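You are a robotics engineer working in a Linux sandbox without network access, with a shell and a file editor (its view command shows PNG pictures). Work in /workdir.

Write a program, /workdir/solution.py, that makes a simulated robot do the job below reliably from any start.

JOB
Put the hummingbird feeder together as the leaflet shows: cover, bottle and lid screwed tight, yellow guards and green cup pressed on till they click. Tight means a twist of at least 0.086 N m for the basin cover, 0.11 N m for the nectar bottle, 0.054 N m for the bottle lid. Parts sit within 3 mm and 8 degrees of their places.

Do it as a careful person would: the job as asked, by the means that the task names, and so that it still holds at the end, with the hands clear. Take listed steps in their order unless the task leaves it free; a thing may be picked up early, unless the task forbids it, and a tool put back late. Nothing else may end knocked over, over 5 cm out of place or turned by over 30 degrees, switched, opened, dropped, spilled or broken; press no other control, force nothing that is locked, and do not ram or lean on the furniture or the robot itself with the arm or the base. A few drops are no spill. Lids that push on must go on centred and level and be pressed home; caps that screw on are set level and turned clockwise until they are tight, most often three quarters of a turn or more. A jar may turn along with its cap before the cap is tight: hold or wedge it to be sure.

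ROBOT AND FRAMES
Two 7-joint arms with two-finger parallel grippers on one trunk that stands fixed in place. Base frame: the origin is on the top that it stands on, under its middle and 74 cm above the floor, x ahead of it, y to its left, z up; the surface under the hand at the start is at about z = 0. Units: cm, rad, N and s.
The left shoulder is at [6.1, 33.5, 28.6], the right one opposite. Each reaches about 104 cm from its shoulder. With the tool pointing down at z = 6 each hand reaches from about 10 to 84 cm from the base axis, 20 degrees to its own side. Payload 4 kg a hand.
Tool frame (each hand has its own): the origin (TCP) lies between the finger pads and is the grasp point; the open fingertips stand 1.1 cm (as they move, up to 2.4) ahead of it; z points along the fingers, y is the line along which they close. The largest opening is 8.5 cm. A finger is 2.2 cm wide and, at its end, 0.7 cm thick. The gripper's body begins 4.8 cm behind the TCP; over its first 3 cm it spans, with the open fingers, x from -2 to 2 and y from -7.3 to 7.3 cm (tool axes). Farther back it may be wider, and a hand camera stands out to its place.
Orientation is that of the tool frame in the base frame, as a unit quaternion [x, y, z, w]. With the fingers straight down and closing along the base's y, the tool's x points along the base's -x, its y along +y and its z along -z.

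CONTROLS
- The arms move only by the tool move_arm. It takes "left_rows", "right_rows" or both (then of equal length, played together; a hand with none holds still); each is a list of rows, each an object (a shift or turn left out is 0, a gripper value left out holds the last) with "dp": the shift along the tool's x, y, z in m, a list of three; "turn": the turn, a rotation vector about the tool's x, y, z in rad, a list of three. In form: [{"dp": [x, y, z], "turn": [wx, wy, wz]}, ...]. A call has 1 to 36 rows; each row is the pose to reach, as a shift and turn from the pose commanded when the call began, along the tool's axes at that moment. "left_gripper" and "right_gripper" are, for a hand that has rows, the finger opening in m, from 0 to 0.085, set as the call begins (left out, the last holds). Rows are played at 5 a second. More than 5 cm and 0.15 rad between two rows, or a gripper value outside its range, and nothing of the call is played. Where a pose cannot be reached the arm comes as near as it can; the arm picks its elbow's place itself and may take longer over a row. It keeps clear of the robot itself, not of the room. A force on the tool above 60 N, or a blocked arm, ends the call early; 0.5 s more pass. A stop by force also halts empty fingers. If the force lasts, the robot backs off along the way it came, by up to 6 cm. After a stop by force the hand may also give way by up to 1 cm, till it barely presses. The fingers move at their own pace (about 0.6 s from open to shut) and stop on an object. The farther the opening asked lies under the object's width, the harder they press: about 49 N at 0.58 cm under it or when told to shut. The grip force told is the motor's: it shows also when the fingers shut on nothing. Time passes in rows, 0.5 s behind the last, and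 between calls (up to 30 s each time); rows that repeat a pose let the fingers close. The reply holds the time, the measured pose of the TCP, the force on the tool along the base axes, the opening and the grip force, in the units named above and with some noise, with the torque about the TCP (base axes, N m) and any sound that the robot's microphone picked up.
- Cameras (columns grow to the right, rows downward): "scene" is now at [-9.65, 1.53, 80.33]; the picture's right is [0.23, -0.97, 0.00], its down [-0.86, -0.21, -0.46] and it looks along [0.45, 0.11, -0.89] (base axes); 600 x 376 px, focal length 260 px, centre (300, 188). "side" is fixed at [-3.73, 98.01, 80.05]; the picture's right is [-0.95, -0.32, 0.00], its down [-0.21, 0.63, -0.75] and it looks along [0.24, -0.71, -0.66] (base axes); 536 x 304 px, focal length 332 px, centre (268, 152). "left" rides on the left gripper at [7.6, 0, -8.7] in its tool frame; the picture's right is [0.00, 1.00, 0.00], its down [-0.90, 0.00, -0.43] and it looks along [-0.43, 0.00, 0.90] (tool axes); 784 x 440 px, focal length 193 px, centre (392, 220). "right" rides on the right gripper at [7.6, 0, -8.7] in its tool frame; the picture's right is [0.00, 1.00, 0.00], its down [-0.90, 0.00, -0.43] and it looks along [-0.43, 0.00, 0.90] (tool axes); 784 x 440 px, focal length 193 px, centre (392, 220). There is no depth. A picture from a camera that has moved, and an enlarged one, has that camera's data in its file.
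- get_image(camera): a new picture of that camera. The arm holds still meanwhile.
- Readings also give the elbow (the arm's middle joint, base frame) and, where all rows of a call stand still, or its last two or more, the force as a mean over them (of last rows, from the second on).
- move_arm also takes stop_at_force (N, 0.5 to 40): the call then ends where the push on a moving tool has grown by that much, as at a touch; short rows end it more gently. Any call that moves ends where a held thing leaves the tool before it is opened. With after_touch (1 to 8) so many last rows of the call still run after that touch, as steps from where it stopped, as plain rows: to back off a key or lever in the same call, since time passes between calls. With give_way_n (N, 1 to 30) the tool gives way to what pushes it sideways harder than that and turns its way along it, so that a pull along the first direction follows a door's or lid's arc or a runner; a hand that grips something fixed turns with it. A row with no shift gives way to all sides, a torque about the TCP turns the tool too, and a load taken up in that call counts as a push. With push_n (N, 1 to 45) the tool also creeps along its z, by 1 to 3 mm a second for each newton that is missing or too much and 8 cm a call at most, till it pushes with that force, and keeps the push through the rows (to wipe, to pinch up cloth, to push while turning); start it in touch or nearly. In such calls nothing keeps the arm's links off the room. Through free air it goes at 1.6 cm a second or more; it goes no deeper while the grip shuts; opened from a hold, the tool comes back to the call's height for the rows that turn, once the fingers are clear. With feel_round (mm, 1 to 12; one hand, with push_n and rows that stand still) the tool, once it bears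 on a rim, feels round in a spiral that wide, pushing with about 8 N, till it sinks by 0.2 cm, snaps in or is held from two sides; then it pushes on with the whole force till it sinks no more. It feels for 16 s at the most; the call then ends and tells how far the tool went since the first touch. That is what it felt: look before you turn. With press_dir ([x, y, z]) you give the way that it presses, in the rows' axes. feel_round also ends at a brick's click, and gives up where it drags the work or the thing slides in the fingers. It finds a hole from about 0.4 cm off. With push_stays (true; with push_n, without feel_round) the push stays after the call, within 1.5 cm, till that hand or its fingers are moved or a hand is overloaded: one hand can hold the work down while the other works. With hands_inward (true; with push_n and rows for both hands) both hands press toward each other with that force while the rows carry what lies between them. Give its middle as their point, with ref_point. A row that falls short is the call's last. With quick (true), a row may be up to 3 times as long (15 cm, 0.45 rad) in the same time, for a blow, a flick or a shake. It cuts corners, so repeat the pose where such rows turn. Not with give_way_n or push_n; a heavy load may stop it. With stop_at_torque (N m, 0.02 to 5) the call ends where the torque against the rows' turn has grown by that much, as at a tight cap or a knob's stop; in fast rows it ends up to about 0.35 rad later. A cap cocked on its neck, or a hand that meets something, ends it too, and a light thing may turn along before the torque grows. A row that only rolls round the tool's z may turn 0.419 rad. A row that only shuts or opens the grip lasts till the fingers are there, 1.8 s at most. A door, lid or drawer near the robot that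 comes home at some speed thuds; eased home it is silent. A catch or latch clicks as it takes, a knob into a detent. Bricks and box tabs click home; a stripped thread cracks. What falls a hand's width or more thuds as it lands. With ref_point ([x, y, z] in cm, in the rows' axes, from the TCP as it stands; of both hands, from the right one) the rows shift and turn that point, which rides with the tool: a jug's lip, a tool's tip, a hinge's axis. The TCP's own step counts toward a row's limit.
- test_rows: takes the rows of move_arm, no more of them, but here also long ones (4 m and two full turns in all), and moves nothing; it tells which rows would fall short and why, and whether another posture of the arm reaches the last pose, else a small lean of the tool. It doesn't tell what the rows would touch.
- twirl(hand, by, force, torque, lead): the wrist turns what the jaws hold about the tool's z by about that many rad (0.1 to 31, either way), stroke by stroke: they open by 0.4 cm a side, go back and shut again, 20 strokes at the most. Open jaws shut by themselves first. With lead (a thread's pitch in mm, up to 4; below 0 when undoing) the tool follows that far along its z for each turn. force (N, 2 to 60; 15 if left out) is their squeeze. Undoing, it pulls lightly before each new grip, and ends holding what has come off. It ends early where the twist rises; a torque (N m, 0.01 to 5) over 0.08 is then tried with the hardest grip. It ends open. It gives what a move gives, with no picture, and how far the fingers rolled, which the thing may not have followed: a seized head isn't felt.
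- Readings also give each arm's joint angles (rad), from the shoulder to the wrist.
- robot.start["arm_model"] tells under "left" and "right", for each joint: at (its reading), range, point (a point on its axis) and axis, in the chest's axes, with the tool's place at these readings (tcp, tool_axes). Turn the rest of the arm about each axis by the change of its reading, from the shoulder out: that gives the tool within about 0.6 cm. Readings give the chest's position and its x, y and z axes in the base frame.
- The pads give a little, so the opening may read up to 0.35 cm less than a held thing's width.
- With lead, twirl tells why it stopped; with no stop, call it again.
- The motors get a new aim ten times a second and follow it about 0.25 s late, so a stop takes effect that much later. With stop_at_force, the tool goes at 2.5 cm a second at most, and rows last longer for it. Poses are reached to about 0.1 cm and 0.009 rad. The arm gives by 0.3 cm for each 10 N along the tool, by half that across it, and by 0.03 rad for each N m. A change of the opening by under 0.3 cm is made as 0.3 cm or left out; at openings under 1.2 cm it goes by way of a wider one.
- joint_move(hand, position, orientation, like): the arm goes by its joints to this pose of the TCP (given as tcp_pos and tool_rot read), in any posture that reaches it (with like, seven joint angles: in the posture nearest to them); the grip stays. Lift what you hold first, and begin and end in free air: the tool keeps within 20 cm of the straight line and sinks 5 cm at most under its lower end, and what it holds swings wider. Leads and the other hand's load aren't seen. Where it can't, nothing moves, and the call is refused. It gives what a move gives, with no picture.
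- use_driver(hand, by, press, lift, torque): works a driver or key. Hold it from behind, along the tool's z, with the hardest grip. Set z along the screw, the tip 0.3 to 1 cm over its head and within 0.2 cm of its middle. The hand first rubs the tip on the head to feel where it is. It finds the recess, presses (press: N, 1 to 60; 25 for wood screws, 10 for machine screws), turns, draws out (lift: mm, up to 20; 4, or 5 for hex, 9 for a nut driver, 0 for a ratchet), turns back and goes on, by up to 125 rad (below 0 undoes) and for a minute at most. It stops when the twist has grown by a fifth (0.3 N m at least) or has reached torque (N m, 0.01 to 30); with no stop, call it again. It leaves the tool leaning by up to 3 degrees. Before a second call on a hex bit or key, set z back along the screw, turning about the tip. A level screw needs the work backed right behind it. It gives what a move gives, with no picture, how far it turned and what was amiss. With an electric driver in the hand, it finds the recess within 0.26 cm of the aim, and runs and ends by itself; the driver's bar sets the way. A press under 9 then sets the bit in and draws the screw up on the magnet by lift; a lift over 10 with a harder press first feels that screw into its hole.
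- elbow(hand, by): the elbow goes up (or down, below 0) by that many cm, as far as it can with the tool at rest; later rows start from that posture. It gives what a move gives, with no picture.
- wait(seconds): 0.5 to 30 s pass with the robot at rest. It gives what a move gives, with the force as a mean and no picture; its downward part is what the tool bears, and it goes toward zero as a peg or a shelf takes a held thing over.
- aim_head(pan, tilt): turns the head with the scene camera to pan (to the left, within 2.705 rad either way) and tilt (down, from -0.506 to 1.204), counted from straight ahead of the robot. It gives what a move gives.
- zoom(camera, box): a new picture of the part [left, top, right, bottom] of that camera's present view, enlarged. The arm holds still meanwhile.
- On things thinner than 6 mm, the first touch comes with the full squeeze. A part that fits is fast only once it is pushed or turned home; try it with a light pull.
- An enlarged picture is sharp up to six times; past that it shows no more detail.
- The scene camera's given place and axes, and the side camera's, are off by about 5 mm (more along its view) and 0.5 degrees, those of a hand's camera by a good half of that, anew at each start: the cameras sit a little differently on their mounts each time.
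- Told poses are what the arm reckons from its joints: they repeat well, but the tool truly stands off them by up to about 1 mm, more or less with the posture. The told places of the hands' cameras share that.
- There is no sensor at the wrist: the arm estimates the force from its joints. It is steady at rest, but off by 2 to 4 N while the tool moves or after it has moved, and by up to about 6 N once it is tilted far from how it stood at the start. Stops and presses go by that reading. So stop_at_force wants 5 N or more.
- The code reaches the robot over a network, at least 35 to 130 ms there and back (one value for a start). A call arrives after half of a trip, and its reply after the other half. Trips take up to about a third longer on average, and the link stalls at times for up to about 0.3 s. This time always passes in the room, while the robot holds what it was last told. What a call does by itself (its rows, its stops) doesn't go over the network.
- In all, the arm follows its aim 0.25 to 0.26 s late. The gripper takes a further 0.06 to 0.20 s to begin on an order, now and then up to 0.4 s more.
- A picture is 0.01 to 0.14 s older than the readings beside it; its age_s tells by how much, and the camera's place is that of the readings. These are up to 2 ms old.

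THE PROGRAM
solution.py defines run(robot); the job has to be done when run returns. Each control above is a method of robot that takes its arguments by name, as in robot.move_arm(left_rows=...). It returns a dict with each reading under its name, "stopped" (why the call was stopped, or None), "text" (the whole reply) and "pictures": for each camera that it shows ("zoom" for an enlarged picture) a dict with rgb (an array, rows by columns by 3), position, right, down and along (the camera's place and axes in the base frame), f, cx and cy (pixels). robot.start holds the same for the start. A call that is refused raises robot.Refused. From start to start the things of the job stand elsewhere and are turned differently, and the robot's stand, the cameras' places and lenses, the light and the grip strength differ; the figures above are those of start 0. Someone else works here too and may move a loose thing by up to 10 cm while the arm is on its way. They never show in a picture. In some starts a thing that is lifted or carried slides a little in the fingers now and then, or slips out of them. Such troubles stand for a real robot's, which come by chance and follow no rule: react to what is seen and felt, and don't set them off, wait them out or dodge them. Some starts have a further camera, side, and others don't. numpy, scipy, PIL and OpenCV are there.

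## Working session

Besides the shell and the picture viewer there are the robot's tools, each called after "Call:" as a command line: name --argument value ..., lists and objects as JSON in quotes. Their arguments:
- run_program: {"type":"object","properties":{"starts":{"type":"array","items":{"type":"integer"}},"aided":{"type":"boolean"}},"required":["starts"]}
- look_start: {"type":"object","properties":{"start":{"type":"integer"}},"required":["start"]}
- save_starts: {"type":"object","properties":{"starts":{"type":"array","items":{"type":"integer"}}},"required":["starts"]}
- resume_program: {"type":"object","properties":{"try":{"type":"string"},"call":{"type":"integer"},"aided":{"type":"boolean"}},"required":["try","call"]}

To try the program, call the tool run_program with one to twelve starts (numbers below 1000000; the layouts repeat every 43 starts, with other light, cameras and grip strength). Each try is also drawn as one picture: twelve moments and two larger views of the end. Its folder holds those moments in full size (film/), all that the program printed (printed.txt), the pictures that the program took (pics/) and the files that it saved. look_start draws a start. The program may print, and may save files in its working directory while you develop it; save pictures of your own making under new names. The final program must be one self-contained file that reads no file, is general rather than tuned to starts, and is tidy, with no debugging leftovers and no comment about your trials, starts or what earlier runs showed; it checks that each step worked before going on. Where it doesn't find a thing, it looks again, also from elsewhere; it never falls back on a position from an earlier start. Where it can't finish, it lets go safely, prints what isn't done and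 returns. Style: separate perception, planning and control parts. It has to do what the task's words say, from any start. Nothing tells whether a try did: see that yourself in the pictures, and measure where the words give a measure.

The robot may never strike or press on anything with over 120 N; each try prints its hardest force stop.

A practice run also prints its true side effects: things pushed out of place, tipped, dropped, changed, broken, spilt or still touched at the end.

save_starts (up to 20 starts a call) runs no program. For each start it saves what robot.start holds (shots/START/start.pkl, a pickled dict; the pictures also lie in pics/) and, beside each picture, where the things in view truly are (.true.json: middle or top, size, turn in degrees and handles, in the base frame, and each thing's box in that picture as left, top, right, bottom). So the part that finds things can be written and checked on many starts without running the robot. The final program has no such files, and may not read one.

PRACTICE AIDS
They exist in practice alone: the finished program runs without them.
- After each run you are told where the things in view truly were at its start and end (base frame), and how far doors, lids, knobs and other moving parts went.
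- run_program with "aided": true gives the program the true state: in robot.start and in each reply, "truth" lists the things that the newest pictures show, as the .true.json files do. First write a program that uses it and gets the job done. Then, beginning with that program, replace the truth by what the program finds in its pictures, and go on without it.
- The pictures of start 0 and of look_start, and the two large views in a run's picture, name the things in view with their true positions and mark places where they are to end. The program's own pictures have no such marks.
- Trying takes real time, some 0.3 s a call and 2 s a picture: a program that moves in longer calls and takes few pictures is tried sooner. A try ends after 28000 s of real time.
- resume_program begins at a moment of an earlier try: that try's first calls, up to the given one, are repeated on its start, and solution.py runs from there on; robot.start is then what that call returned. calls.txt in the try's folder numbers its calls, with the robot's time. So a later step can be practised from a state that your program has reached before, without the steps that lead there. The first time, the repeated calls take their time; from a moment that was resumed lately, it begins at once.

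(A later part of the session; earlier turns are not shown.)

```bash
cd /workdir && cat src/60_job.py dev/log.py dev/show.sh dev/replay.py dev/ed.py dev/build.sh; ls; ls runs | tail
```

```text
# ======================================================================================
# Control: putting the feeder together
# ======================================================================================

ATTEMPTS = 6
# With this push the basin holds on the table against well over the twist asked for.
SCREW_PUSH = {COVER: 15, BOTTLE: 15, LID: 12}
PRESS_FORCES = (16, 22, 29, 36)


class Assembler(Handler):
    """Puts the parts onto the feeder and checks each."""

    @property
    def underside(self):
        return (self.arm.pose @ inverse(self.grasp))[2, 3]

    def at_height(self, tool, height):
        return shift(z=height - (tool @ inverse(self.grasp))[2, 3]) @ tool

    def begin(self):
        for hand in HANDS:
            self.eyes.calibrate(hand)
        self.scene.outline_area(*[arm.reading(name) for arm in self.arms.values() for name in ("tcp_pos", "elbow")])
        self.park(*HANDS)
        self.scene.area = None
        self.search()

    def choose_loose(self, kind):
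        if not self.scene.loose(kind):
            self.search()
        if not self.scene.loose(kind):
            raise Trouble(f"the {kind.name} is nowhere to be seen")
        return min(self.scene.loose(kind), key=lambda thing: norm(thing.place - self.arm.pose[:3, 3]))

    def place_basin(self):
        basin = self.choose_loose(BASIN)
        move = self.take(basin, lambda: self.planner.clear_basin(basin))
        if move:
            self.set_down(move.goal)
        else:
            self.visit(basin)
        self.scene.mounted.append(basin)

    def look_at_feeder(self, radius=7.5):
        scene = self.scene
        return self.eyes.look(self.arm.hand, scene.mounted[0].place + 2 * UP, radius, 5)

    def line_up(self):
        """Brings the held part beside its seat, measures both in one picture, and returns the
        tool's pose with the part over the seat, at the table's level."""
        arm, scene = self.arm, self.scene
        thing = scene.held
        fitting = FITTINGS[thing.kind]
        for _ in range(4):
            tool = self.planner.delivery(arm.hand, thing, self.grasp, scene.seats(thing.kind), fitting, arm.opening)
            if tool is None:
                raise Trouble(f"the {thing.kind.name} can't be held over the feeder")
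            seat = (tool @ inverse(self.grasp))[:3, 3]
            if fitting.rim > 10:
                self.sight_feeder(tool @ inverse(self.grasp) @ turn(z=np.pi) @ self.grasp)
            other_side = scene.mounted[0].place
            self.sight_feeder(tool)
            if fitting.rim > 10:
                scene.carry_feeder(shift(*(other_side - scene.mounted[0].place) / 2))
            now = min(scene.seats(thing.kind), key=lambda place: norm(place - seat))
            if norm(now - seat) < 2 and norm(other_side - scene.mounted[0].place) < 2:
                return over_seat(now, self.grasp, yaw_of(tool))
        raise Trouble("the feeder doesn't stay in place")

    def sight_feeder(self, tool):
        scene, thing = self.scene, self.scene.held
        fitting = FITTINGS[thing.kind]
        self.travel(shift(z=fitting.rim + LOOK_GAP) @ tool @ shift(x=-fitting.aside))
        middle = scene.mounted[0].place
        space = [lathe((7, 1.5), (6, 6.5), at=middle), apply(thing.pose, thing.kind.surface)]
        view = self.eyes.view_of(self.arm.hand, self.eyes.zoom_on(self.arm.hand, apply(inverse(self.arm.pose), np.vstack(space))))
        if not scene.track_feeder(view.without([thing], 0.01)):
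            view = self.eyes.look(self.arm.hand, middle, 22)
            if not scene.track_feeder(view.without([thing], 0.01)):
                raise Trouble("the feeder is not where it was")
        red = [t for t in scene.mounted if t.kind.layers[0][0] == thing.kind.layers[0][0] == "red"]
        if not self.check_grasp(view.without(red, 0.004)):
            raise Trouble(f"the {thing.kind.name} doesn't show between the fingers")
        if tilt_of(self.grasp @ turn(x=np.pi)) > 0.06:
            raise Trouble(f"the {thing.kind.name} has tipped in the fingers")

    def insert(self, tool):
        """Lowers the held part until it has found its way onto the feeder."""
        arm, kind = self.arm, self.scene.held.kind
        fitting = FITTINGS[kind]
        arm.glide(self.at_height(tool, fitting.rim + LOOK_GAP))
        arm.settle(self.at_height(tool, fitting.rim + 0.35), inverse(self.grasp)[2, 3])
        if kind is SEAL:
            return self.slip_seal_on()
        arm.feel_to(self.at_height(arm.pose, fitting.landing), 0.2, 6)
        if self.underside > fitting.landing + 0.25:
            arm.stay(4, push_n=9, **({"feel_round": fitting.feel} if fitting.feel else {}))
            arm.ease_off()
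        if self.underside > fitting.landing + 0.25:
            arm.glide(self.at_height(tool, fitting.rim + LOOK_GAP), 0.6)
            raise Trouble(f"the {kind.name} doesn't find its way onto the feeder")

    def slip_seal_on(self):
        """Rests the squeezed seal on the neck and lets it spring round as it goes down."""
        arm = self.arm
        arm.glide(self.at_height(arm.pose, FITTINGS[SEAL].rim - 0.15), 0.25)
        arm.play(np.outer(0.07 * np.arange(1, 5), np.eye(6)[2]), opening=3.45)
        arm.feel_to(self.at_height(arm.pose, SEAL.seat + 0.45), 0.2, 5)
        if self.underside > SEAL.seat + 0.8:
            arm.stay(3, push_n=8, feel_round=2)
            arm.ease_off()

    def press_home(self, clicks):
        for force in PRESS_FORCES:
            if self.link.clicks == clicks:
                self.arm.stay(5, push_n=force)
        self.arm.ease_off()
        if self.link.clicks == clicks:
            raise Trouble(f"the {self.scene.held.kind.name} doesn't click")

    def screw_home(self):
        """Turns the held part until the whole feeder turns along against the table's friction."""
        arm, scene = self.arm, self.scene
        thing = scene.held
        kind, left = thing.kind, FITTINGS[thing.kind].thread
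        for _ in range(12):
            stroke = min(arm.kinematics.roll_room(arm.joints, 1), 4.5, max(left, 0) + 0.6)
            arm.roll(stroke, 0.2, pause=2, push_n=SCREW_PUSH[kind], stop_at_torque=0.8)
            arm.ease_off()
            left -= stroke
            thing.pose = arm.pose @ inverse(self.grasp)
            scene.mounted.append(thing)
            turned = scene.track_ring(self.look_at_feeder(9.5))
            scene.mounted.remove(thing)
            if turned is not None and abs(turned) > 0.15 and self.underside < kind.seat + 0.2:
                return
            if arm.kinematics.roll_room(arm.joints, 1) < min(max(left, 0) + 0.6, 3):
                arm.grip(opening_for(kind))
                arm.glide(over_seat(thing.place, self.grasp @ shift(*inverse(self.grasp)[:2, 3]), yaw_of(arm.pose)))
                arm.roll(-min(arm.kinematics.roll_room(arm.joints, -1), 4.5), 0.35)
                self.squeeze(kind)
                self.grasp = inverse(thing.pose) @ arm.pose
        raise Trouble(f"the {kind.name} doesn't get tight")

    def mount(self, kind):
        scene, fitting = self.scene, FITTINGS[kind]
        if not scene.held:
            self.fetch(self.choose_loose(kind))
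        thing, clicks = scene.held, self.link.clicks
        self.insert(self.line_up())
        if fitting.clicks:
            self.press_home(clicks)
        if fitting.thread:
            self.screw_home()
        self.let_go(4.5)
        thing.pose = standing(thing.place, yaw_of(thing.pose), kind.seat)
        self.inspect(thing)

    def inspect(self, thing):
        """Checks that a part sits in its place on the feeder, and takes it in."""
        scene, kind = self.scene, thing.kind
        view = self.look_at_feeder(9.5 if kind is RING else 7.5)
        if kind in (COVER, BOTTLE, LID):
            scene.mounted.append(thing)
            scene.track_feeder(view.without([thing] * (kind is not COVER)), turned=True)
            return
        scene.track_feeder(view.without([thing] * (kind is not RING)))
        seat = min(scene.seats(kind), key=lambda place: norm(place - thing.place))
        found = fit_resting(view, kind, standing(seat, yaw_of(thing.pose), kind.seat), 0.5)
        thing.pose = found.pose
        if found.score < GOOD_SCORE or norm((found.place - seat)[:2]) > 0.3:
            scene.things.remove(thing)
            raise Trouble(f"the {kind.name} doesn't sit in its place")
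        scene.mounted.append(thing)

    def persist(self, step, *arguments):
        """Tries a step again, with the hand emptied every other time, until it works."""
        for attempt in range(ATTEMPTS):
            try:
                if attempt % 2 == 0 and self.scene.held:
                    self.put_away()
                return step(*arguments)
            except Trouble as trouble:
                last = trouble
        raise last

    def withdraw(self):
        if self.scene.held:
            self.put_away()
        self.park(*HANDS)


def run(robot):
    assembler = Assembler(Link(robot))
    try:
        assembler.persist(assembler.begin)
        assembler.persist(assembler.place_basin)
        for kind in FITTINGS:
            for _ in range(kind.count):
                assembler.persist(assembler.mount, kind)
    except Trouble as trouble:
        undone = [kind.name for kind in FITTINGS if len(assembler.scene.fitted(kind)) < kind.count]
        print(f"Not done: {', '.join(undone)}; {trouble}.")
    try:
        assembler.persist(assembler.withdraw)
    except Trouble as trouble:
        print(f"The hands are not clear: {trouble}.")
# ---- dev logging (not part of the final program) ----
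import time as _time, functools as _ft, traceback as _tb
np.set_printoptions(precision=2, suppress=True, linewidth=200)
_L = {'link': None, 'n': 0, 'depth': 0, 'inupd': 0}
def _say(*a):
    l = _L['link']
    print('%4d %6.1f' % (_L['n'], l.readings['t'] if l else 0), ' ' * _L['depth'], *a, flush=True)
def _truth(name, near):
    c = [t for t in _L['link'].readings.get('truth', []) if t['name'] == name]
    if not c: return ''
    t = min(c, key=lambda t: norm(np.array(t['centre'][:2]) - near[:2]))
    return 'TRUE %s y%s t%s z%s' % (t['centre'][:2], t['yaw'], t['tilt'], t['foot_top_z'])
def _th(t): return '%s %s z%.2f y%.0f t%.1f s%.2f %s' % (t.kind.name.split()[-1], t.middle[:2], t.place[2], np.degrees(yaw_of(t.pose)), np.degrees(tilt_of(t.pose)), t.score, _truth(t.kind.name, t.middle))
def _fmt(v):
    if isinstance(v, Thing): return _th(v)
    if isinstance(v, Kind): return v.name
    if isinstance(v, Move): return 'Move(%s c%.1f lean%.0f goal %s)' % (v.hand, v.cost, np.degrees(lean_of(v.grasp)), None if v.goal is None else v.goal[:3, 3])
    if isinstance(v, np.ndarray) and v.shape == (4, 4): return 'P(%s y%.0f)' % (v[:3, 3], np.degrees(yaw_of(v)))
    if isinstance(v, (list, tuple)) and v and isinstance(v[0], Thing): return '\n        '.join([''] + [_th(t) for t in v])
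    if isinstance(v, (View, Arm)) or callable(v): return ''
    if isinstance(v, float): return '%.2f' % v
    return str(v)
def _wrap(owner, name, pre=True, post=True, extra=None):
    f = getattr(owner, name) if owner else globals()[name]
    @_ft.wraps(f)
    def g(*a, **k):
        args = a[1:] if owner else a
        if pre: _say('>', name, *[_fmt(v) for v in args]); _L['depth'] += 1
        t0 = _time.process_time()
        if name == 'update': _L['inupd'] = 1
        try: r = f(*a, **k)
        except Trouble as e:
            if not getattr(e, 'said', 0): _say('!! TROUBLE', name, e); e.said = 1; _L.setdefault('troubles', []).append('%d %s' % (_L['n'], e))
            raise
        finally:
            if pre: _L['depth'] -= 1
            if name == 'update': _L['inupd'] = 0
        if post and not (name == 'seek' and (not r or _L['inupd'])): _say('<', name, _fmt(r), extra(a, r) if extra else '', '(%.1fs cpu)' % (_time.process_time() - t0) if _time.process_time() - t0 > 1 else '')
        return r
    setattr(owner, name, g) if owner else globals().__setitem__(name, g)
_call = Link.call
def _lcall(self, control, **k):
    _L['link'] = self; _L['n'] += 1
    try: r = _call(self, control, **k)
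    except Trouble as e: _say('REFUSED', e); raise
    for h in HANDS:
        if h + '_rows' in k or (control == 'joint_move' and k['hand'] == h):
            o = {a.replace(h + '_', ''): round(b, 4) for a, b in k.items() if a not in (h + '_rows', 'position', 'orientation', 'like', 'hand')}
            skip = ('t:', 'left_', 'right_', 'chest', 'head', 'left joints allow', 'right joints allow')
            s = ' | '.join(l for l in r['text'].split('\n') if l and not l.startswith(skip))
            _say('  .', h[0], 'J' if control == 'joint_move' else '%dr' % len(k[h + '_rows']), o or '', r[h + '_tcp_pos'], 'F', r[h + '_ft_force'], 'Tz', r[h + '_torque'][2], 'w', r[h + '_grip_width'], 'g', r[h + '_grasp_force'], 'q3,7', r[h + '_joint angles'][2], r[h + '_joint angles'][6], s[:170])
    return r
Link.call = _lcall
for _n in ('mount', 'fetch', 'set_down', 'put_away', 'search', 'visit', 'close_on', 'insert', 'press_home', 'screw_home', 'sight_feeder', 'confirm', 'lose'): _wrap(Assembler, _n, post=False)
_wrap(Assembler, 'inspect', extra=lambda a, r: _th(a[1]))
_wrap(Assembler, 'line_up')
_wrap(Scene, 'seek', pre=False)
_wrap(Scene, 'update', pre=False, extra=lambda a, r: 'missing %s' % [k.name for k in a[0].missing()])
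_wrap(Scene, 'track_feeder', pre=False, extra=lambda a, r: _th((a[0].fitted(COVER) or a[0].mounted)[0]) + ' score %.2f' % getattr(a[0], 'feeder_score', 0))
_wrap(Scene, 'track_ring', pre=False, extra=lambda a, r: _th(a[0].fitted(RING)[0]))
_wrap(Planner, 'next_move', pre=False); _wrap(Planner, 'clear_basin', pre=False)
_wrap(None, 'fit_held', pre=False, extra=lambda a, r: 'in tool %s was %s rot %s' % ((inverse(a[2]) @ r.pose)[:3, 3], inverse(a[3])[:3, 3], np.degrees(rotation_vector(inverse(a[2]) @ r.pose @ a[3]))))
_wrap(None, 'fit_pads', pre=False); _wrap(None, 'find_leaflet', pre=False)
import pickle as _pk
_L['zooms'] = 0; _L['views'] = 0
_zoom = Eyes.zoom
def _lzoom(self, *a): _L['zooms'] += 1; return _zoom(self, *a)
Eyes.zoom = _lzoom
_view_of = Eyes.view_of
def _lview(self, camera, picture):
    v = _view_of(self, camera, picture); sc = self.scene; A = _L['asm']
    d = dict(n=_L['n'], camera=camera, last_zoom=_L['zooms'], shape=v.clear.shape, place=v.place, axes=v.axes, focal=v.focal, centre=v.centre,
             clear=cv2.imencode('.png', v.clear)[1], things=[(t.kind.name, t.pose.copy(), t.score) for t in sc.things], mounted=[sc.things.index(t) for t in sc.mounted if t in sc.things],
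             held=sc.things.index(sc.held) if sc.held else None, leaflet=sc.leaflet, area=sc.area, shoulders=sc.shoulders, grasp=A.grasp,
             arms={h: (a.pose, a.joints, a.opening) for h, a in self.arms.items()}, truth=_L['link'].readings.get('truth'))
    with open('views.pkl', 'ab') as f: _pk.dump(d, f)
    return v
Eyes.view_of = _lview
_init = Assembler.__init__
def _linit(self, link): _L['asm'] = self; _init(self, link)
Assembler.__init__ = _linit
_run = run
def run(robot):
    try: _run(robot)
    except Exception: print(_tb.format_exc()[-1500:])
    print('\n'.join([' ' * 150] * 20)); print('TROUBLES', _L.get('troubles', [])[:12]); print('END calls', _L['n'], 't', _L['link'].readings['t'], 'mounted', len(_L['asm'].scene.mounted))
#!/bin/bash
# show.sh run from to  : log lines of calls from..to
f=$(ls -d /workdir/runs/$(printf %03d $1)_*)/printed.txt
awk -v a=$2 -v b=$3 '{ if ($1 ~ /^[0-9]+$/) n=$1; if (n>=a && n<=b && NF) print }' $f | sed -E 's/  +/ /g; s/stopped in row/stop r/; s/the commanded pose is now the measured one//; s/\(left hand\)|\(right hand\)//' | cut -c1-${4:-200}
import sys; sys.path.insert(0,'dev')
from off import *
NAMES={k.name:k for k in KINDS}
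def rundir(r): return glob.glob('runs/%03d_*'%int(r))[0]
def records(r):
    out=[]
    with open(glob.glob(rundir(r)+'/**/views.pkl',recursive=True)[0],'rb') as f:
        while True:
            try: out.append(pickle.load(f))
            except EOFError: return out
def restore(r,d):
    """view, scene of a record"""
    Z=sorted(glob.glob(rundir(r)+'/pics/*_zoom.png'),key=lambda f:int(f.split('/')[-1].split('_')[0])); k=d['last_zoom']
    p=load(Z[k-1])
    if p['rgb'].shape[:2]!=d['shape']:
        t=[load(f)['rgb'] for f in Z[k-4:k]]; p['rgb']=np.vstack([np.hstack(t[:2]),np.hstack(t[2:])])
    v=View(p); v.place,v.axes,v.focal,v.centre=d['place'],d['axes'],d['focal'],d['centre']; v.clear=cv2.imdecode(d['clear'],0)
    sc=Scene(d['shoulders']); sc.things=[Thing(NAMES[n],P,s) for n,P,s in d['things']]; sc.mounted=[sc.things[i] for i in d['mounted']]
    sc.held=None if d['held'] is None else sc.things[d['held']]; sc.leaflet,sc.area=d['leaflet'],d['area']
    return v,sc
def at(r,n):
    d=[d for d in records(r) if d['n']<=n][-1]; return (*restore(r,d),d)
def draw(v,things,scale=1):
    im=overlay(v,[(t.kind.layers,t.pose) for t in things],scale)
    m=cv2.resize(v.clear,None,fx=scale,fy=scale,interpolation=cv2.INTER_NEAREST)==0
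    im[m]=(im[m]*0.75+np.array([0,50,0])*0.8).astype(np.uint8); return im
if __name__=='__main__':
    r=sys.argv[1]; ims=[]; ns=[int(a) for a in sys.argv[4:]]
    for n in ns:
        v,sc,d=at(r,n); im=draw(v,sc.things); ims.append(cv2.resize(im,(784,int(784*im.shape[0]/im.shape[1])),interpolation=cv2.INTER_AREA))
    montage(ims,int(sys.argv[2]),'view/m.png',float(sys.argv[3]),labels=ns)
def sub(f,a,b,n=1):
    f=f if '/' in f else [g for g in __import__('glob').glob('/workdir/src/%s*.py'%f)][0]
    s=open(f).read(); assert s.count(a)>=1,(f,a); assert n==0 or s.count(a)==1,('many',f,a); open(f,'w').write(s.replace(a,b))
#!/bin/bash
cd /workdir; cat src/*.py > solution.py; cp solution.py dev/sol.py
if [ -n "$1" ]; then printf '\n\n' >> solution.py; cat "$@" >> solution.py; fi
python3 -m py_compile solution.py
__pycache__
dev
pics
runs
shots
solution.py
src
start0
view
036_start0
037_start0
038_start0
039_start0
040_start0
041_start0
042_start0
043_start0
044_start0
045_start0
```

```bash
cd /workdir; cat dev/off.py; dev/show.sh 45 0 400 170 | head -150
```

```text
import sys,time,json,glob,pickle; sys.path.insert(0,'dev')
from sol import *; from pic import load; from layouts import truth; from montage import montage
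def pose_of(r,h):
    T=shift(*r[h+'_tcp_pos']); T[:3,:3]=Rotation.from_quat(r[h+'_tool_rot']).as_matrix(); return T
def campose(p):
    T=shift(*p['position']); T[:3,:3]=Rotation.from_matrix(np.column_stack([p['right'],p['down'],p['along']])).as_matrix(); return T
def start(s): return pickle.load(open(f'shots/{s}/start.pkl','rb'))
MOUNT=np.mean([inverse(pose_of(start(s),h))@campose(start(s)['pictures'][h]) for s in range(10) for h in HANDS],0)
def tool_of(p): return campose(p)@inverse(MOUNT)
def overlay(view,items,scale=1,gamma=0.7):
    im=np.uint8(255*(view.rgb[:,:,::-1]/255)**gamma).copy()
    im=cv2.resize(im,None,fx=scale,fy=scale,interpolation=cv2.INTER_CUBIC)
    for layers,pose in items:
        for tone,pieces in layers:
            P,N,s=view.outline(pieces,pose)
            for p in view.project(P): cv2.circle(im,tuple(np.int32(((p+.5)*scale-.5)*8)),6,(255,255,0),-1,shift=3)
    return im
 1 0.0 < fit_pads P([0.05 0.11 0.38] y-0) 
 2 0.0 < fit_pads P([0.05 0.34 0.17] y-0) 
 3 3.0 . l J [44.47, 11.26, 47.79] F [-1.1, -0.3, 0.1] Tz -0.12 w 8.51 g 0.1 q3,7 -0.564 2.473 
 4 10.9 . l J [42.66, 32.84, 76.09] F [0.2, -1.3, 2.5] Tz 0.14 w 8.51 g 0.0 q3,7 -0.049 -0.003 
 5 12.7 . r J [40.38, -39.46, 39.89] F [1.7, 1.9, -0.3] Tz -0.02 w 8.51 g 0.1 q3,7 1.199 -2.796 
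 6 21.6 . r J [32.7, -7.97, 76.11] F [0.2, 0.2, -1.0] Tz -0.1 w 8.51 g 0.0 q3,7 0.227 0.014 
 6 21.6 > search
 7 23.1 . r J [32.71, -7.96, 76.11] F [0.2, 0.2, -1.0] Tz -0.1 w 8.51 g 0.1 q3,7 0.229 0.014 
 12 24.1 < find_leaflet P([53.37 26.16 0. ] y-5) 
 12 24.1 < seek 
 ring [37.73 41.98] z0.00 y61 t0.0 s0.80 TRUE [36.8, 41.0] y106.0 t0 z[0.0, 1.0]
 basin [33.65 20.05] z0.00 y0 t0.0 s1.00 TRUE [32.6, 19.2] y-111.0 t0 z[0.0, 3.4]
 lid [40.63 -6.92] z0.00 y0 t0.0 s1.00 TRUE [39.9, -7.5] y-120.0 t0 z[0.0, 2.4]
 bottle [ 46.92 -30.55] z2.60 y26 t90.0 s0.93 TRUE [46.4, -31.1] y13.0 t90 z[0.0, 5.2]
 block [44. 4.11] z-0.00 y101 t0.0 s0.96 
 ring [44.01 4.11] z1.30 y0 t0.0 s0.96 TRUE [43.2, 3.5] y-79.0 t0 z[1.3, 1.7]
 flower [28.05 3.25] z-0.00 y0 t0.0 s1.00 TRUE [27.4, 2.6] y2.0 t0 z[0.0, 0.8]
 flower [51.71 -3.61] z0.00 y46 t0.0 s0.98 TRUE [51.0, -4.2] y167.0 t0 z[0.0, 0.8]
 flower [ 53.12 -12.42] z0.00 y47 t0.0 s0.98 TRUE [52.5, -13.0] y-135.0 t0 z[0.0, 0.8]
 guard [37.38 8.65] z0.00 y0 t0.0 s1.00 TRUE [36.5, 8.0] y98.0 t0 z[0.0, 1.4]
 guard [28.12 8.6 ] z0.00 y0 t0.0 s1.00 TRUE [27.3, 7.9] y96.0 t0 z[0.0, 1.4]
 guard [23.25 6.72] z0.00 y0 t0.0 s1.00 TRUE [22.5, 6.1] y-76.0 t0 z[0.0, 1.4] (2.8s cpu)
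 16 24.1 < seek 
 cover [30.74 61.51] z0.00 y78 t0.0 s1.00 TRUE [30.6, 60.6] y168.0 t0 z[0.0, 2.9]
 moat [ 24.2 -16.42] z1.88 y-139 t81.0 s0.97 TRUE [24.1, -17.0] y40.0 t81 z[-0.6, 5.4]
 flower [ 26.11 -24.98] z0.00 y57 t0.0 s1.00 TRUE [26.0, -25.6] y-123.0 t0 z[0.0, 0.8] (1.1s cpu)
 20 24.1 < seek 
 guard [26.74 8.1 ] z0.00 y0 t0.0 s1.00 TRUE [27.3, 7.9] y96.0 t0 z[0.0, 1.4] 
 20 24.1 < clear_basin None 
 20 24.1 > visit basin [33.65 20.05] z0.00 y0 t0.0 s1.00 TRUE [32.6, 19.2] y-111.0 t0 z[0.0, 3.4]
 21 34.2 . r J [28.41, 17.05, 11.7] F [0.6, 1.9, 2.3] Tz 0.14 w 8.51 g 0.0 q3,7 -0.017 -0.635 
 21 34.2 > confirm basin [33.65 20.05] z0.00 y0 t0.0 s1.00 TRUE [32.6, 19.2] y-111.0 t0 z[0.0, 3.4]
 22 34.2 < update 
 guard [36.68 8.06] z0.00 y0 t0.0 s1.00 TRUE [36.5, 8.0] y98.0 t0 z[0.0, 1.4]
 guard [27.45 8.03] z0.00 y0 t0.0 s1.00 TRUE [27.3, 7.9] y96.0 t0 z[0.0, 1.4]
 guard [27.45 8.03] z0.00 y0 t0.0 s1.00 TRUE [27.3, 7.9] y96.0 t0 z[0.0, 1.4]
 basin [32.81 19.4 ] z0.00 y0 t0.0 s1.00 TRUE [32.6, 19.2] y-111.0 t0 z[0.0, 3.4] missing [] 
 22 34.2 > mount perch ring
 22 34.2 > fetch ring [37.73 41.98] z0.00 y61 t0.0 s0.80 TRUE [36.8, 41.0] y106.0 t0 z[0.0, 1.0]
 22 34.2 < next_move Move(left c0.5 lean0 goal None) 
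 23 38.0 . r J [32.69, -7.99, 76.14] F [-1.0, 0.5, 0.0] Tz -0.01 w 8.51 g 0.1 q3,7 0.026 0.005 
 24 40.4 . l 6r {'gripper': 0.0155} [42.68, 32.84, 76.07] F [0.1, -1.5, 2.4] Tz 0.18 w 1.56 g 0.0 q3,7 -0.049 -0.002 
 25 45.5 . l J [46.03, 42.05, 8.56] F [0.5, -1.6, 2.2] Tz 0.08 w 1.56 g 0.1 q3,7 -0.014 -1.372 
 25 45.5 > confirm ring [37.73 41.98] z0.00 y61 t0.0 s0.80 TRUE [36.8, 41.0] y106.0 t0 z[0.0, 1.0]
 26 45.5 < update 
 ring [36.55 40.91] z0.00 y61 t0.0 s0.80 TRUE [36.8, 41.0] y106.0 t0 z[0.0, 1.0] missing [] 
 26 45.5 < next_move Move(left c0.0 lean0 goal None) 
 26 45.5 > close_on ring [36.55 40.91] z0.00 y61 t0.0 s0.80 TRUE [36.8, 41.0] y106.0 t0 z[0.0, 1.0] P([ 4.19 -7.26 2.59] y30)
 27 46.7 . l 1r [45.02, 41.03, 8.59] F [0.5, -0.8, 1.0] Tz -0.13 w 1.56 g 0.1 q3,7 -0.012 -1.391 
 28 49.1 . l 9r {'stop_at_force': 12} [44.92, 41.0, 4.17] F [-1.2, -0.2, 1.8] Tz -0.04 w 1.56 g 0.0 q3,7 -0.005 -1.386 
 29 50.5 . l 4r {'stop_at_force': 10} [44.93, 40.98, 2.58] F [-0.7, -1.9, 2.3] Tz -0.03 w 1.56 g 0.1 q3,7 -0.012 -1.374 
 30 52.4 . l 6r {'gripper': 0.0} [44.92, 40.98, 2.6] F [-0.9, -1.9, 2.1] Tz 0.02 w 0.69 g 47.9 q3,7 -0.012 -1.372 
 31 54.0 . l 5r [44.93, 40.99, 8.7] F [-1.1, -0.7, 0.5] Tz -0.33 w 0.69 g 47.8 q3,7 0.003 -1.377 
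 31 54.0 > line_up
 31 54.0 > sight_feeder P([41.19 19.37 2.56] y90)
 32 55.1 . l J [44.98, 40.98, 11.78] F [-0.7, -1.5, 0.4] Tz -0.18 w 0.69 g 47.8 q3,7 0.007 -1.374 
 33 58.1 . l J [41.2, 8.39, 7.46] F [0.0, -0.4, 0.1] Tz 0.09 w 0.69 g 47.9 q3,7 0.026 -2.147 
 34 58.1 < track_feeder True basin [32.43 19.18] z0.00 y0 t0.0 s1.00 TRUE [32.6, 19.2] y-111.0 t0 z[0.0, 3.4] score 0.00 
 34 58.1 < fit_held ring [32.81 8.35] z4.98 y60 t1.3 s0.67 TRUE [32.9, 8.4] y106.0 t0 z[4.8, 5.9] in tool [-0.04 -8.4 2.49] was [ 0.03 -8.38 2.56] rot [ 0.44 1. -0.3 ] 
 34 58.1 < line_up P([40.82 19.21 2.49] y90) 
 34 58.1 > insert P([40.82 19.21 2.49] y90)
 35 59.9 . l 5r [40.8, 19.27, 7.47] F [-0.4, -1.8, 0.1] Tz 0.03 w 0.69 g 47.9 q3,7 0.035 -1.929 
 36 60.9 . l 2r [40.8, 19.1, 6.22] F [-0.8, -0.6, 1.1] Tz 0.01 w 0.69 g 47.8 q3,7 0.028 -1.915 
 37 62.4 . l 5r [40.8, 19.22, 6.24] F [-0.3, -1.2, -0.2] Tz -0.01 w 0.69 g 47.5 q3,7 0.002 -1.939 
 38 65.2 . l 11r {'stop_at_force': 6} [40.81, 19.18, 4.21] F [0.0, -1.3, 3.8] Tz -0.04 w 0.69 g 47.6 q3,7 0.002 -1.932 
 39 66.3 . l 2r {'gripper': 0.0155} [40.79, 19.18, 4.08] F [-0.5, -1.3, 2.2] Tz 0.05 w 1.61 g 0.1 q3,7 0.002 -1.932 
 40 67.7 . l 4r [40.82, 19.18, 8.64] F [-0.7, -1.0, 0.6] Tz -0.34 w 1.61 g 0.1 q3,7 0.009 -1.929 
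 40 67.7 > inspect ring [32.41 19.16] z1.60 y60 t0.0 s0.80 TRUE [32.5, 19.2] y106.0 t0 z[1.6, 2.6]
 41 67.7 < track_feeder True basin [32.39 19.19] z0.00 y0 t0.0 s1.00 TRUE [32.6, 19.2] y-111.0 t0 z[0.0, 3.4] score 0.00 
 41 67.7 < inspect None ring [32.26 19.17] z1.60 y61 t0.0 s0.80 TRUE [32.5, 19.2] y106.0 t0 z[1.6, 2.6] 
 41 67.7 > mount basin cover
 41 67.7 > fetch cover [30.74 61.51] z0.00 y78 t0.0 s1.00 TRUE [30.6, 60.6] y168.0 t0 z[0.0, 2.9]
 41 67.7 < next_move Move(left c0.4 lean0 goal None) 
 42 69.4 . l 3r {'gripper': 0.0345} [40.8, 19.19, 8.62] F [-0.9, -0.9, 0.6] Tz -0.33 w 3.47 g 0.2 q3,7 0.009 -1.929 
 43 73.6 . l J [30.73, 61.55, 9.8] F [-0.4, -1.9, 0.5] Tz 0.0 w 3.47 g 0.0 q3,7 0.024 -0.752 
 43 73.6 > confirm cover [30.74 61.51] z0.00 y78 t0.0 s1.00 TRUE [30.6, 60.6] y168.0 t0 z[0.0, 2.9]
 44 73.6 < update 
 cover [30.42 60.43] z0.00 y78 t0.0 s1.00 TRUE [30.6, 60.6] y168.0 t0 z[0.0, 2.9] missing [] 
 44 73.6 < next_move Move(left c0.0 lean0 goal None) 
 44 73.6 > close_on cover [30.42 60.43] z0.00 y78 t0.0 s1.00 TRUE [30.6, 60.6] y168.0 t0 z[0.0, 2.9] P([0. 0. 3.84] y15)
 45 74.5 . l 1r [30.35, 60.38, 9.85] F [0.6, -0.7, 2.0] Tz -0.02 w 3.47 g 0.0 q3,7 0.023 -0.754 
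 46 76.9 . l 9r {'stop_at_force': 12} [30.47, 60.39, 5.43] F [-0.8, -0.8, 2.5] Tz 0.04 w 3.47 g 0.1 q3,7 0.023 -0.747 
 47 78.3 . l 4r {'stop_at_force': 10} [30.41, 60.42, 3.88] F [-1.3, -2.4, 2.5] Tz 0.04 w 3.47 g 0.1 q3,7 0.023 -0.742 
 48 80.2 . l 6r {'gripper': 0.017} [30.44, 60.45, 3.92] F [-1.1, -2.2, 3.6] Tz 0.06 w 2.55 g 47.7 q3,7 0.026 -0.745 
 49 81.8 . l 5r [30.36, 60.41, 9.83] F [-0.3, 0.1, -0.2] Tz -0.26 w 2.55 g 47.7 q3,7 0.035 -0.74 
 49 81.8 > line_up
 49 81.8 > sight_feeder P([32.38 19.21 3.92] y90)
 50 87.0 . l J [32.41, 10.18, 11.8] F [0.0, -0.9, 0.7] Tz -0.06 w 2.55 g 48.0 q3,7 0.037 -2.248 
 51 88.0 . l J [32.37, 10.18, 8.77] F [-1.4, -1.4, 0.8] Tz 0.03 w 2.55 g 48.7 q3,7 0.035 -2.243 
 52 88.0 < track_feeder True basin [32.72 19.33] z0.00 y0 t0.0 s1.00 TRUE [32.6, 19.2] y-111.0 t0 z[0.0, 3.4] score 0.00 
 52 88.0 < fit_held cover [32.24 10.19] z4.91 y76 t0.2 s0.92 TRUE [32.4, 10.2] y166.0 t0 z[4.8, 7.8] in tool [ 0.02 -0.11 3.86] was [-0.02 0.01 3.92] rot [ 0.21 -0.01 -0.
 52 88.0 < line_up P([32.83 19.31 3.86] y90) 
 52 88.0 > insert P([32.83 19.31 3.86] y90)
 53 89.5 . l 4r [32.8, 19.38, 8.79] F [-1.0, -1.4, 0.8] Tz 0.06 w 2.55 g 48.8 q3,7 0.044 -1.998 
 54 90.5 . l 2r [32.85, 19.28, 7.63] F [0.0, -0.6, 1.1] Tz -0.04 w 2.55 g 48.1 q3,7 0.045 -2.002 
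 55 92.2 . l 5r {'stop_at_force': 6} [32.9, 19.26, 7.23] F [0.2, 0.1, 1.7] Tz 0.03 w 2.55 g 48.5 q3,7 0.04 -1.993 stop r 5 : the force on the tool changed by as much as w
 56 93.4 . l 3r {'stop_at_force': 6} [32.88, 19.22, 7.26] F [-0.5, 0.0, 2.3] Tz -0.04 w 2.55 g 47.7 q3,7 0.047 -2.0 stop r 3 : the force on the tool changed by as much as
 57 110.6 . l 4r {'push_n': 9, 'feel_round': 3} [32.51, 19.18, 6.83] F [-2.2, 1.3, 10.1] Tz -0.03 w 2.55 g 47.9 q3,7 0.079 -1.998 the left tool went since the first touch
 58 111.7 . l 3r {'push_n': 3} [32.52, 19.1, 6.86] F [-1.5, 0.4, 2.3] Tz 0.04 w 2.55 g 48.4 q3,7 0.086 -2.012 
 58 111.7 > screw_home
 59 119.4 . l 25r {'push_n': 15, 'stop_at_torque': 0.8} [32.82, 18.95, 6.49] F [0.7, 0.5, 14.1] Tz -0.04 w 2.55 g 48.4 q3,7 -1.044 1.328 
 60 120.5 . l 3r {'push_n': 3} [32.6, 19.02, 6.53] F [-0.4, -0.9, 1.4] Tz -0.09 w 2.55 g 48.0 q3,7 -1.045 1.33 
 61 120.5 < track_ring 0.10 ring [32.68 19.12] z1.60 y66 t0.0 s0.80 TRUE [32.6, 19.0] y111.0 t0 z[1.6, 2.7] 
 62 121.9 . l 2r {'gripper': 0.0345} [32.57, 19.03, 6.43] F [0.0, -0.9, 0.3] Tz -0.05 w 3.45 g 0.1 q3,7 -1.042 1.326 
 63 122.6 . l 1r [32.68, 18.93, 6.55] F [-0.9, -1.2, 1.1] Tz 0.01 w 3.45 g 0.1 q3,7 -1.061 1.374 
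 64 126.2 . l 13r [32.65, 19.0, 6.57] F [-0.5, -0.9, 1.0] Tz -0.08 w 3.45 g 0.0 q3,7 0.403 -1.34 
 65 128.3 . l 6r {'gripper': 0.017} [32.7, 18.98, 6.57] F [0.3, -1.9, 1.8] Tz -0.01 w 2.55 g 48.7 q3,7 0.403 -1.34 
 66 133.0 . l 14r {'push_n': 15, 'stop_at_torque': 0.8} [32.77, 18.81, 6.45] F [-0.6, -1.9, 17.3] Tz 0.41 w 2.55 g 47.8 q3,7 -0.265 0.265 
 67 134.2 . l 3r {'push_n': 3} [32.61, 18.99, 6.43] F [-1.0, -2.1, 1.4] Tz -0.14 w 2.55 g 47.9 q3,7 -0.271 0.278 
 68 134.2 < track_ring -0.48 ring [32.69 19.07] z1.60 y39 t0.0 s0.80 TRUE [32.8, 18.9] y83.0 t0 z[1.6, 2.6] 
 69 135.5 . l 2r {'gripper': 0.0345} [32.61, 18.99, 6.42] F [-0.7, -1.3, 0.9] Tz -0.13 w 3.45 g 0.1 q3,7 -0.271 0.278 
 70 136.9 . l 4r [32.61, 18.96, 10.92] F [-0.7, -0.8, 0.3] Tz 0.05 w 3.45 g 0.1 q3,7 -0.358 0.358 
 70 136.9 > inspect cover [32.58 19.02] z2.58 y41 t0.0 s1.00 TRUE [32.7, 18.9] y134.0 t0 z[2.6, 5.5]
 71 136.9 < track_feeder True cover [32.44 18.84] z2.58 y44 t0.0 s1.00 TRUE [32.7, 18.9] y134.0 t0 z[2.6, 5.5] score 0.00 
 71 136.9 < inspect None cover [32.44 18.84] z2.58 y44 t0.0 s1.00 TRUE [32.7, 18.9] y134.0 t0 z[2.6, 5.5] 
 71 136.9 > mount port flower
 71 136.9 > fetch flower [28.05 3.25] z-0.00 y0 t0.0 s1.00 TRUE [27.4, 2.6] y2.0 t0 z[0.0, 0.8]
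 71 136.9 < next_move Move(left c0.3 lean0 goal None) 
 72 139.7 . l J [28.09, 3.19, 8.5] F [-0.2, -1.3, -0.3] Tz 0.02 w 3.45 g 0.1 q3,7 -0.016 0.089 
 72 139.7 > confirm flower [28.05 3.25] z-0.00 y0 t0.0 s1.00 TRUE [27.4, 2.6] y2.0 t0 z[0.0, 0.8]
 73 139.7 < update 
 guard [27.19 8.3 ] z0.00 y0 t0.0 s1.00 TRUE [27.3, 7.9] y96.0 t0 z[0.0, 1.4]
 guard [27.19 8.3 ] z0.00 y0 t0.0 s1.00 TRUE [27.3, 7.9] y96.0 t0 z[0.0, 1.4]
 flower [27.26 2.83] z0.00 y1 t0.0 s1.00 TRUE [27.4, 2.6] y2.0 t0 z[0.0, 0.8] missing [] 
 73 139.7 < next_move Move(left c0.0 lean0 goal None) 
 73 139.7 > close_on flower [27.26 2.83] z0.00 y1 t0.0 s1.00 TRUE [27.4, 2.6] y2.0 t0 z[0.0, 0.8] P([0. 0. 2.48] y-60)
 74 140.8 . l 1r [27.22, 2.9, 8.46] F [0.0, -1.1, 0.9] Tz -0.12 w 3.45 g 0.1 q3,7 -0.012 0.056 
 75 143.1 . l 9r {'stop_at_force': 12} [27.23, 2.83, 4.04] F [-1.0, -1.0, 0.7] Tz 0.18 w 3.45 g 0.0 q3,7 -0.019 0.059 
 76 144.5 . l 4r {'stop_at_force': 10} [27.25, 2.77, 2.46] F [-0.7, 0.0, 1.1] Tz 0.09 w 3.45 g 0.1 q3,7 -0.01 0.051 
 77 146.7 . l 6r {'gripper': 0.0182} [27.25, 2.78, 2.57] F [-0.7, -0.6, 1.4] Tz 0.0 w 2.69 g 47.8 q3,7 -0.012 0.051 
 78 148.2 . l 5r [27.28, 2.84, 8.44] F [-0.7, -2.0, 0.6] Tz 0.04 w 2.69 g 48.2 q3,7 -0.016 0.04 
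 78 148.2 > line_up
 78 148.2 > sight_feeder P([35.59 21.86 2.57] y-121)
 79 154.1 . l J [36.72, 23.77, 12.46] F [-1.4, -0.9, 0.9] Tz 0.0 w 2.69 g 48.1 q3,7 -0.023 1.806 
 80 155.2 . l J [36.68, 23.74, 9.37] F [-0.7, -1.9, 1.2] Tz 0.01 w 2.69 g 48.1 q3,7 -0.024 1.796 
 81 155.2 < track_feeder True cover [32.54 18.75] z2.58 y44 t0.0 s1.00 TRUE [32.7, 18.9] y134.0 t0 z[2.6, 5.5] score 0.00 
 81 155.2 < fit_held flower [36.64 23.67] z6.81 y-61 t0.3 s0.71 TRUE [36.6, 23.5] y-60.0 t0 z[6.8, 7.6] in tool [ 0.08 -0. 2.56] was [-0.04 -0. 2.57] rot [ 0. -0.11 -0.01
 81 155.2 < line_up P([35.76 21.87 2.56] y-121) 
 81 155.2 > insert P([35.76 21.87 2.56] y-121)
 82 156.2 . l 1r [35.72, 21.92, 9.53] F [-1.0, 0.0, 0.8] Tz -0.05 w 2.69 g 47.6 q3,7 -0.033 1.742 
 83 157.1 . l 2r [35.8, 21.81, 8.38] F [-0.2, -0.7, 2.2] Tz 0.2 w 2.69 g 48.6 q3,7 -0.033 1.737 
 84 158.7 . l 5r [35.78, 21.88, 8.34] F [-0.8, -0.3, 0.5] Tz 0.08 w 2.69 g 48.1 q3,7 -0.03 1.726 
 85 160.0 . l 10r {'stop_at_force': 6} [35.84, 21.83, 7.95] F [0.1, -1.3, 1.8] Tz 0.14 w 2.69 g 47.8 q3,7 -0.03 1.724 stop r 4 : the force on the tool changed by as much 
 86 161.1 . l 8r {'stop_at_force': 6} [35.85, 21.83, 7.95] F [-0.2, -1.2, 1.4] Tz 0.13 w 2.69 g 47.8 q3,7 -0.031 1.724 stop r 3 : the force on the tool changed by as much
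 87 178.3 . l 4r {'push_n': 9, 'feel_round': 4} [35.79, 21.88, 7.91] F [-2.2, -0.6, 9.5] Tz 0.04 w 2.71 g 48.6 q3,7 -0.044 1.679 the left tool went since the first touch:
 88 179.5 . l 3r {'push_n': 3} [35.72, 21.98, 7.93] F [-0.7, -1.1, 1.9] Tz -0.06 w 2.71 g 47.8 q3,7 -0.052 1.698 
 89 180.6 . l 3r [35.79, 21.83, 9.43] F [-1.1, -0.7, 0.6] Tz -0.34 w 2.71 g 47.8 q3,7 -0.059 1.696 
 89 180.6 !! TROUBLE insert the port flower doesn't find its way onto the feeder
 89 180.6 > mount port flower
 89 180.6 > line_up
```

```bash
cd /workdir && python3 dev/replay.py 45 2 1.0 41 52 71 81
```

```text
(no output)
```

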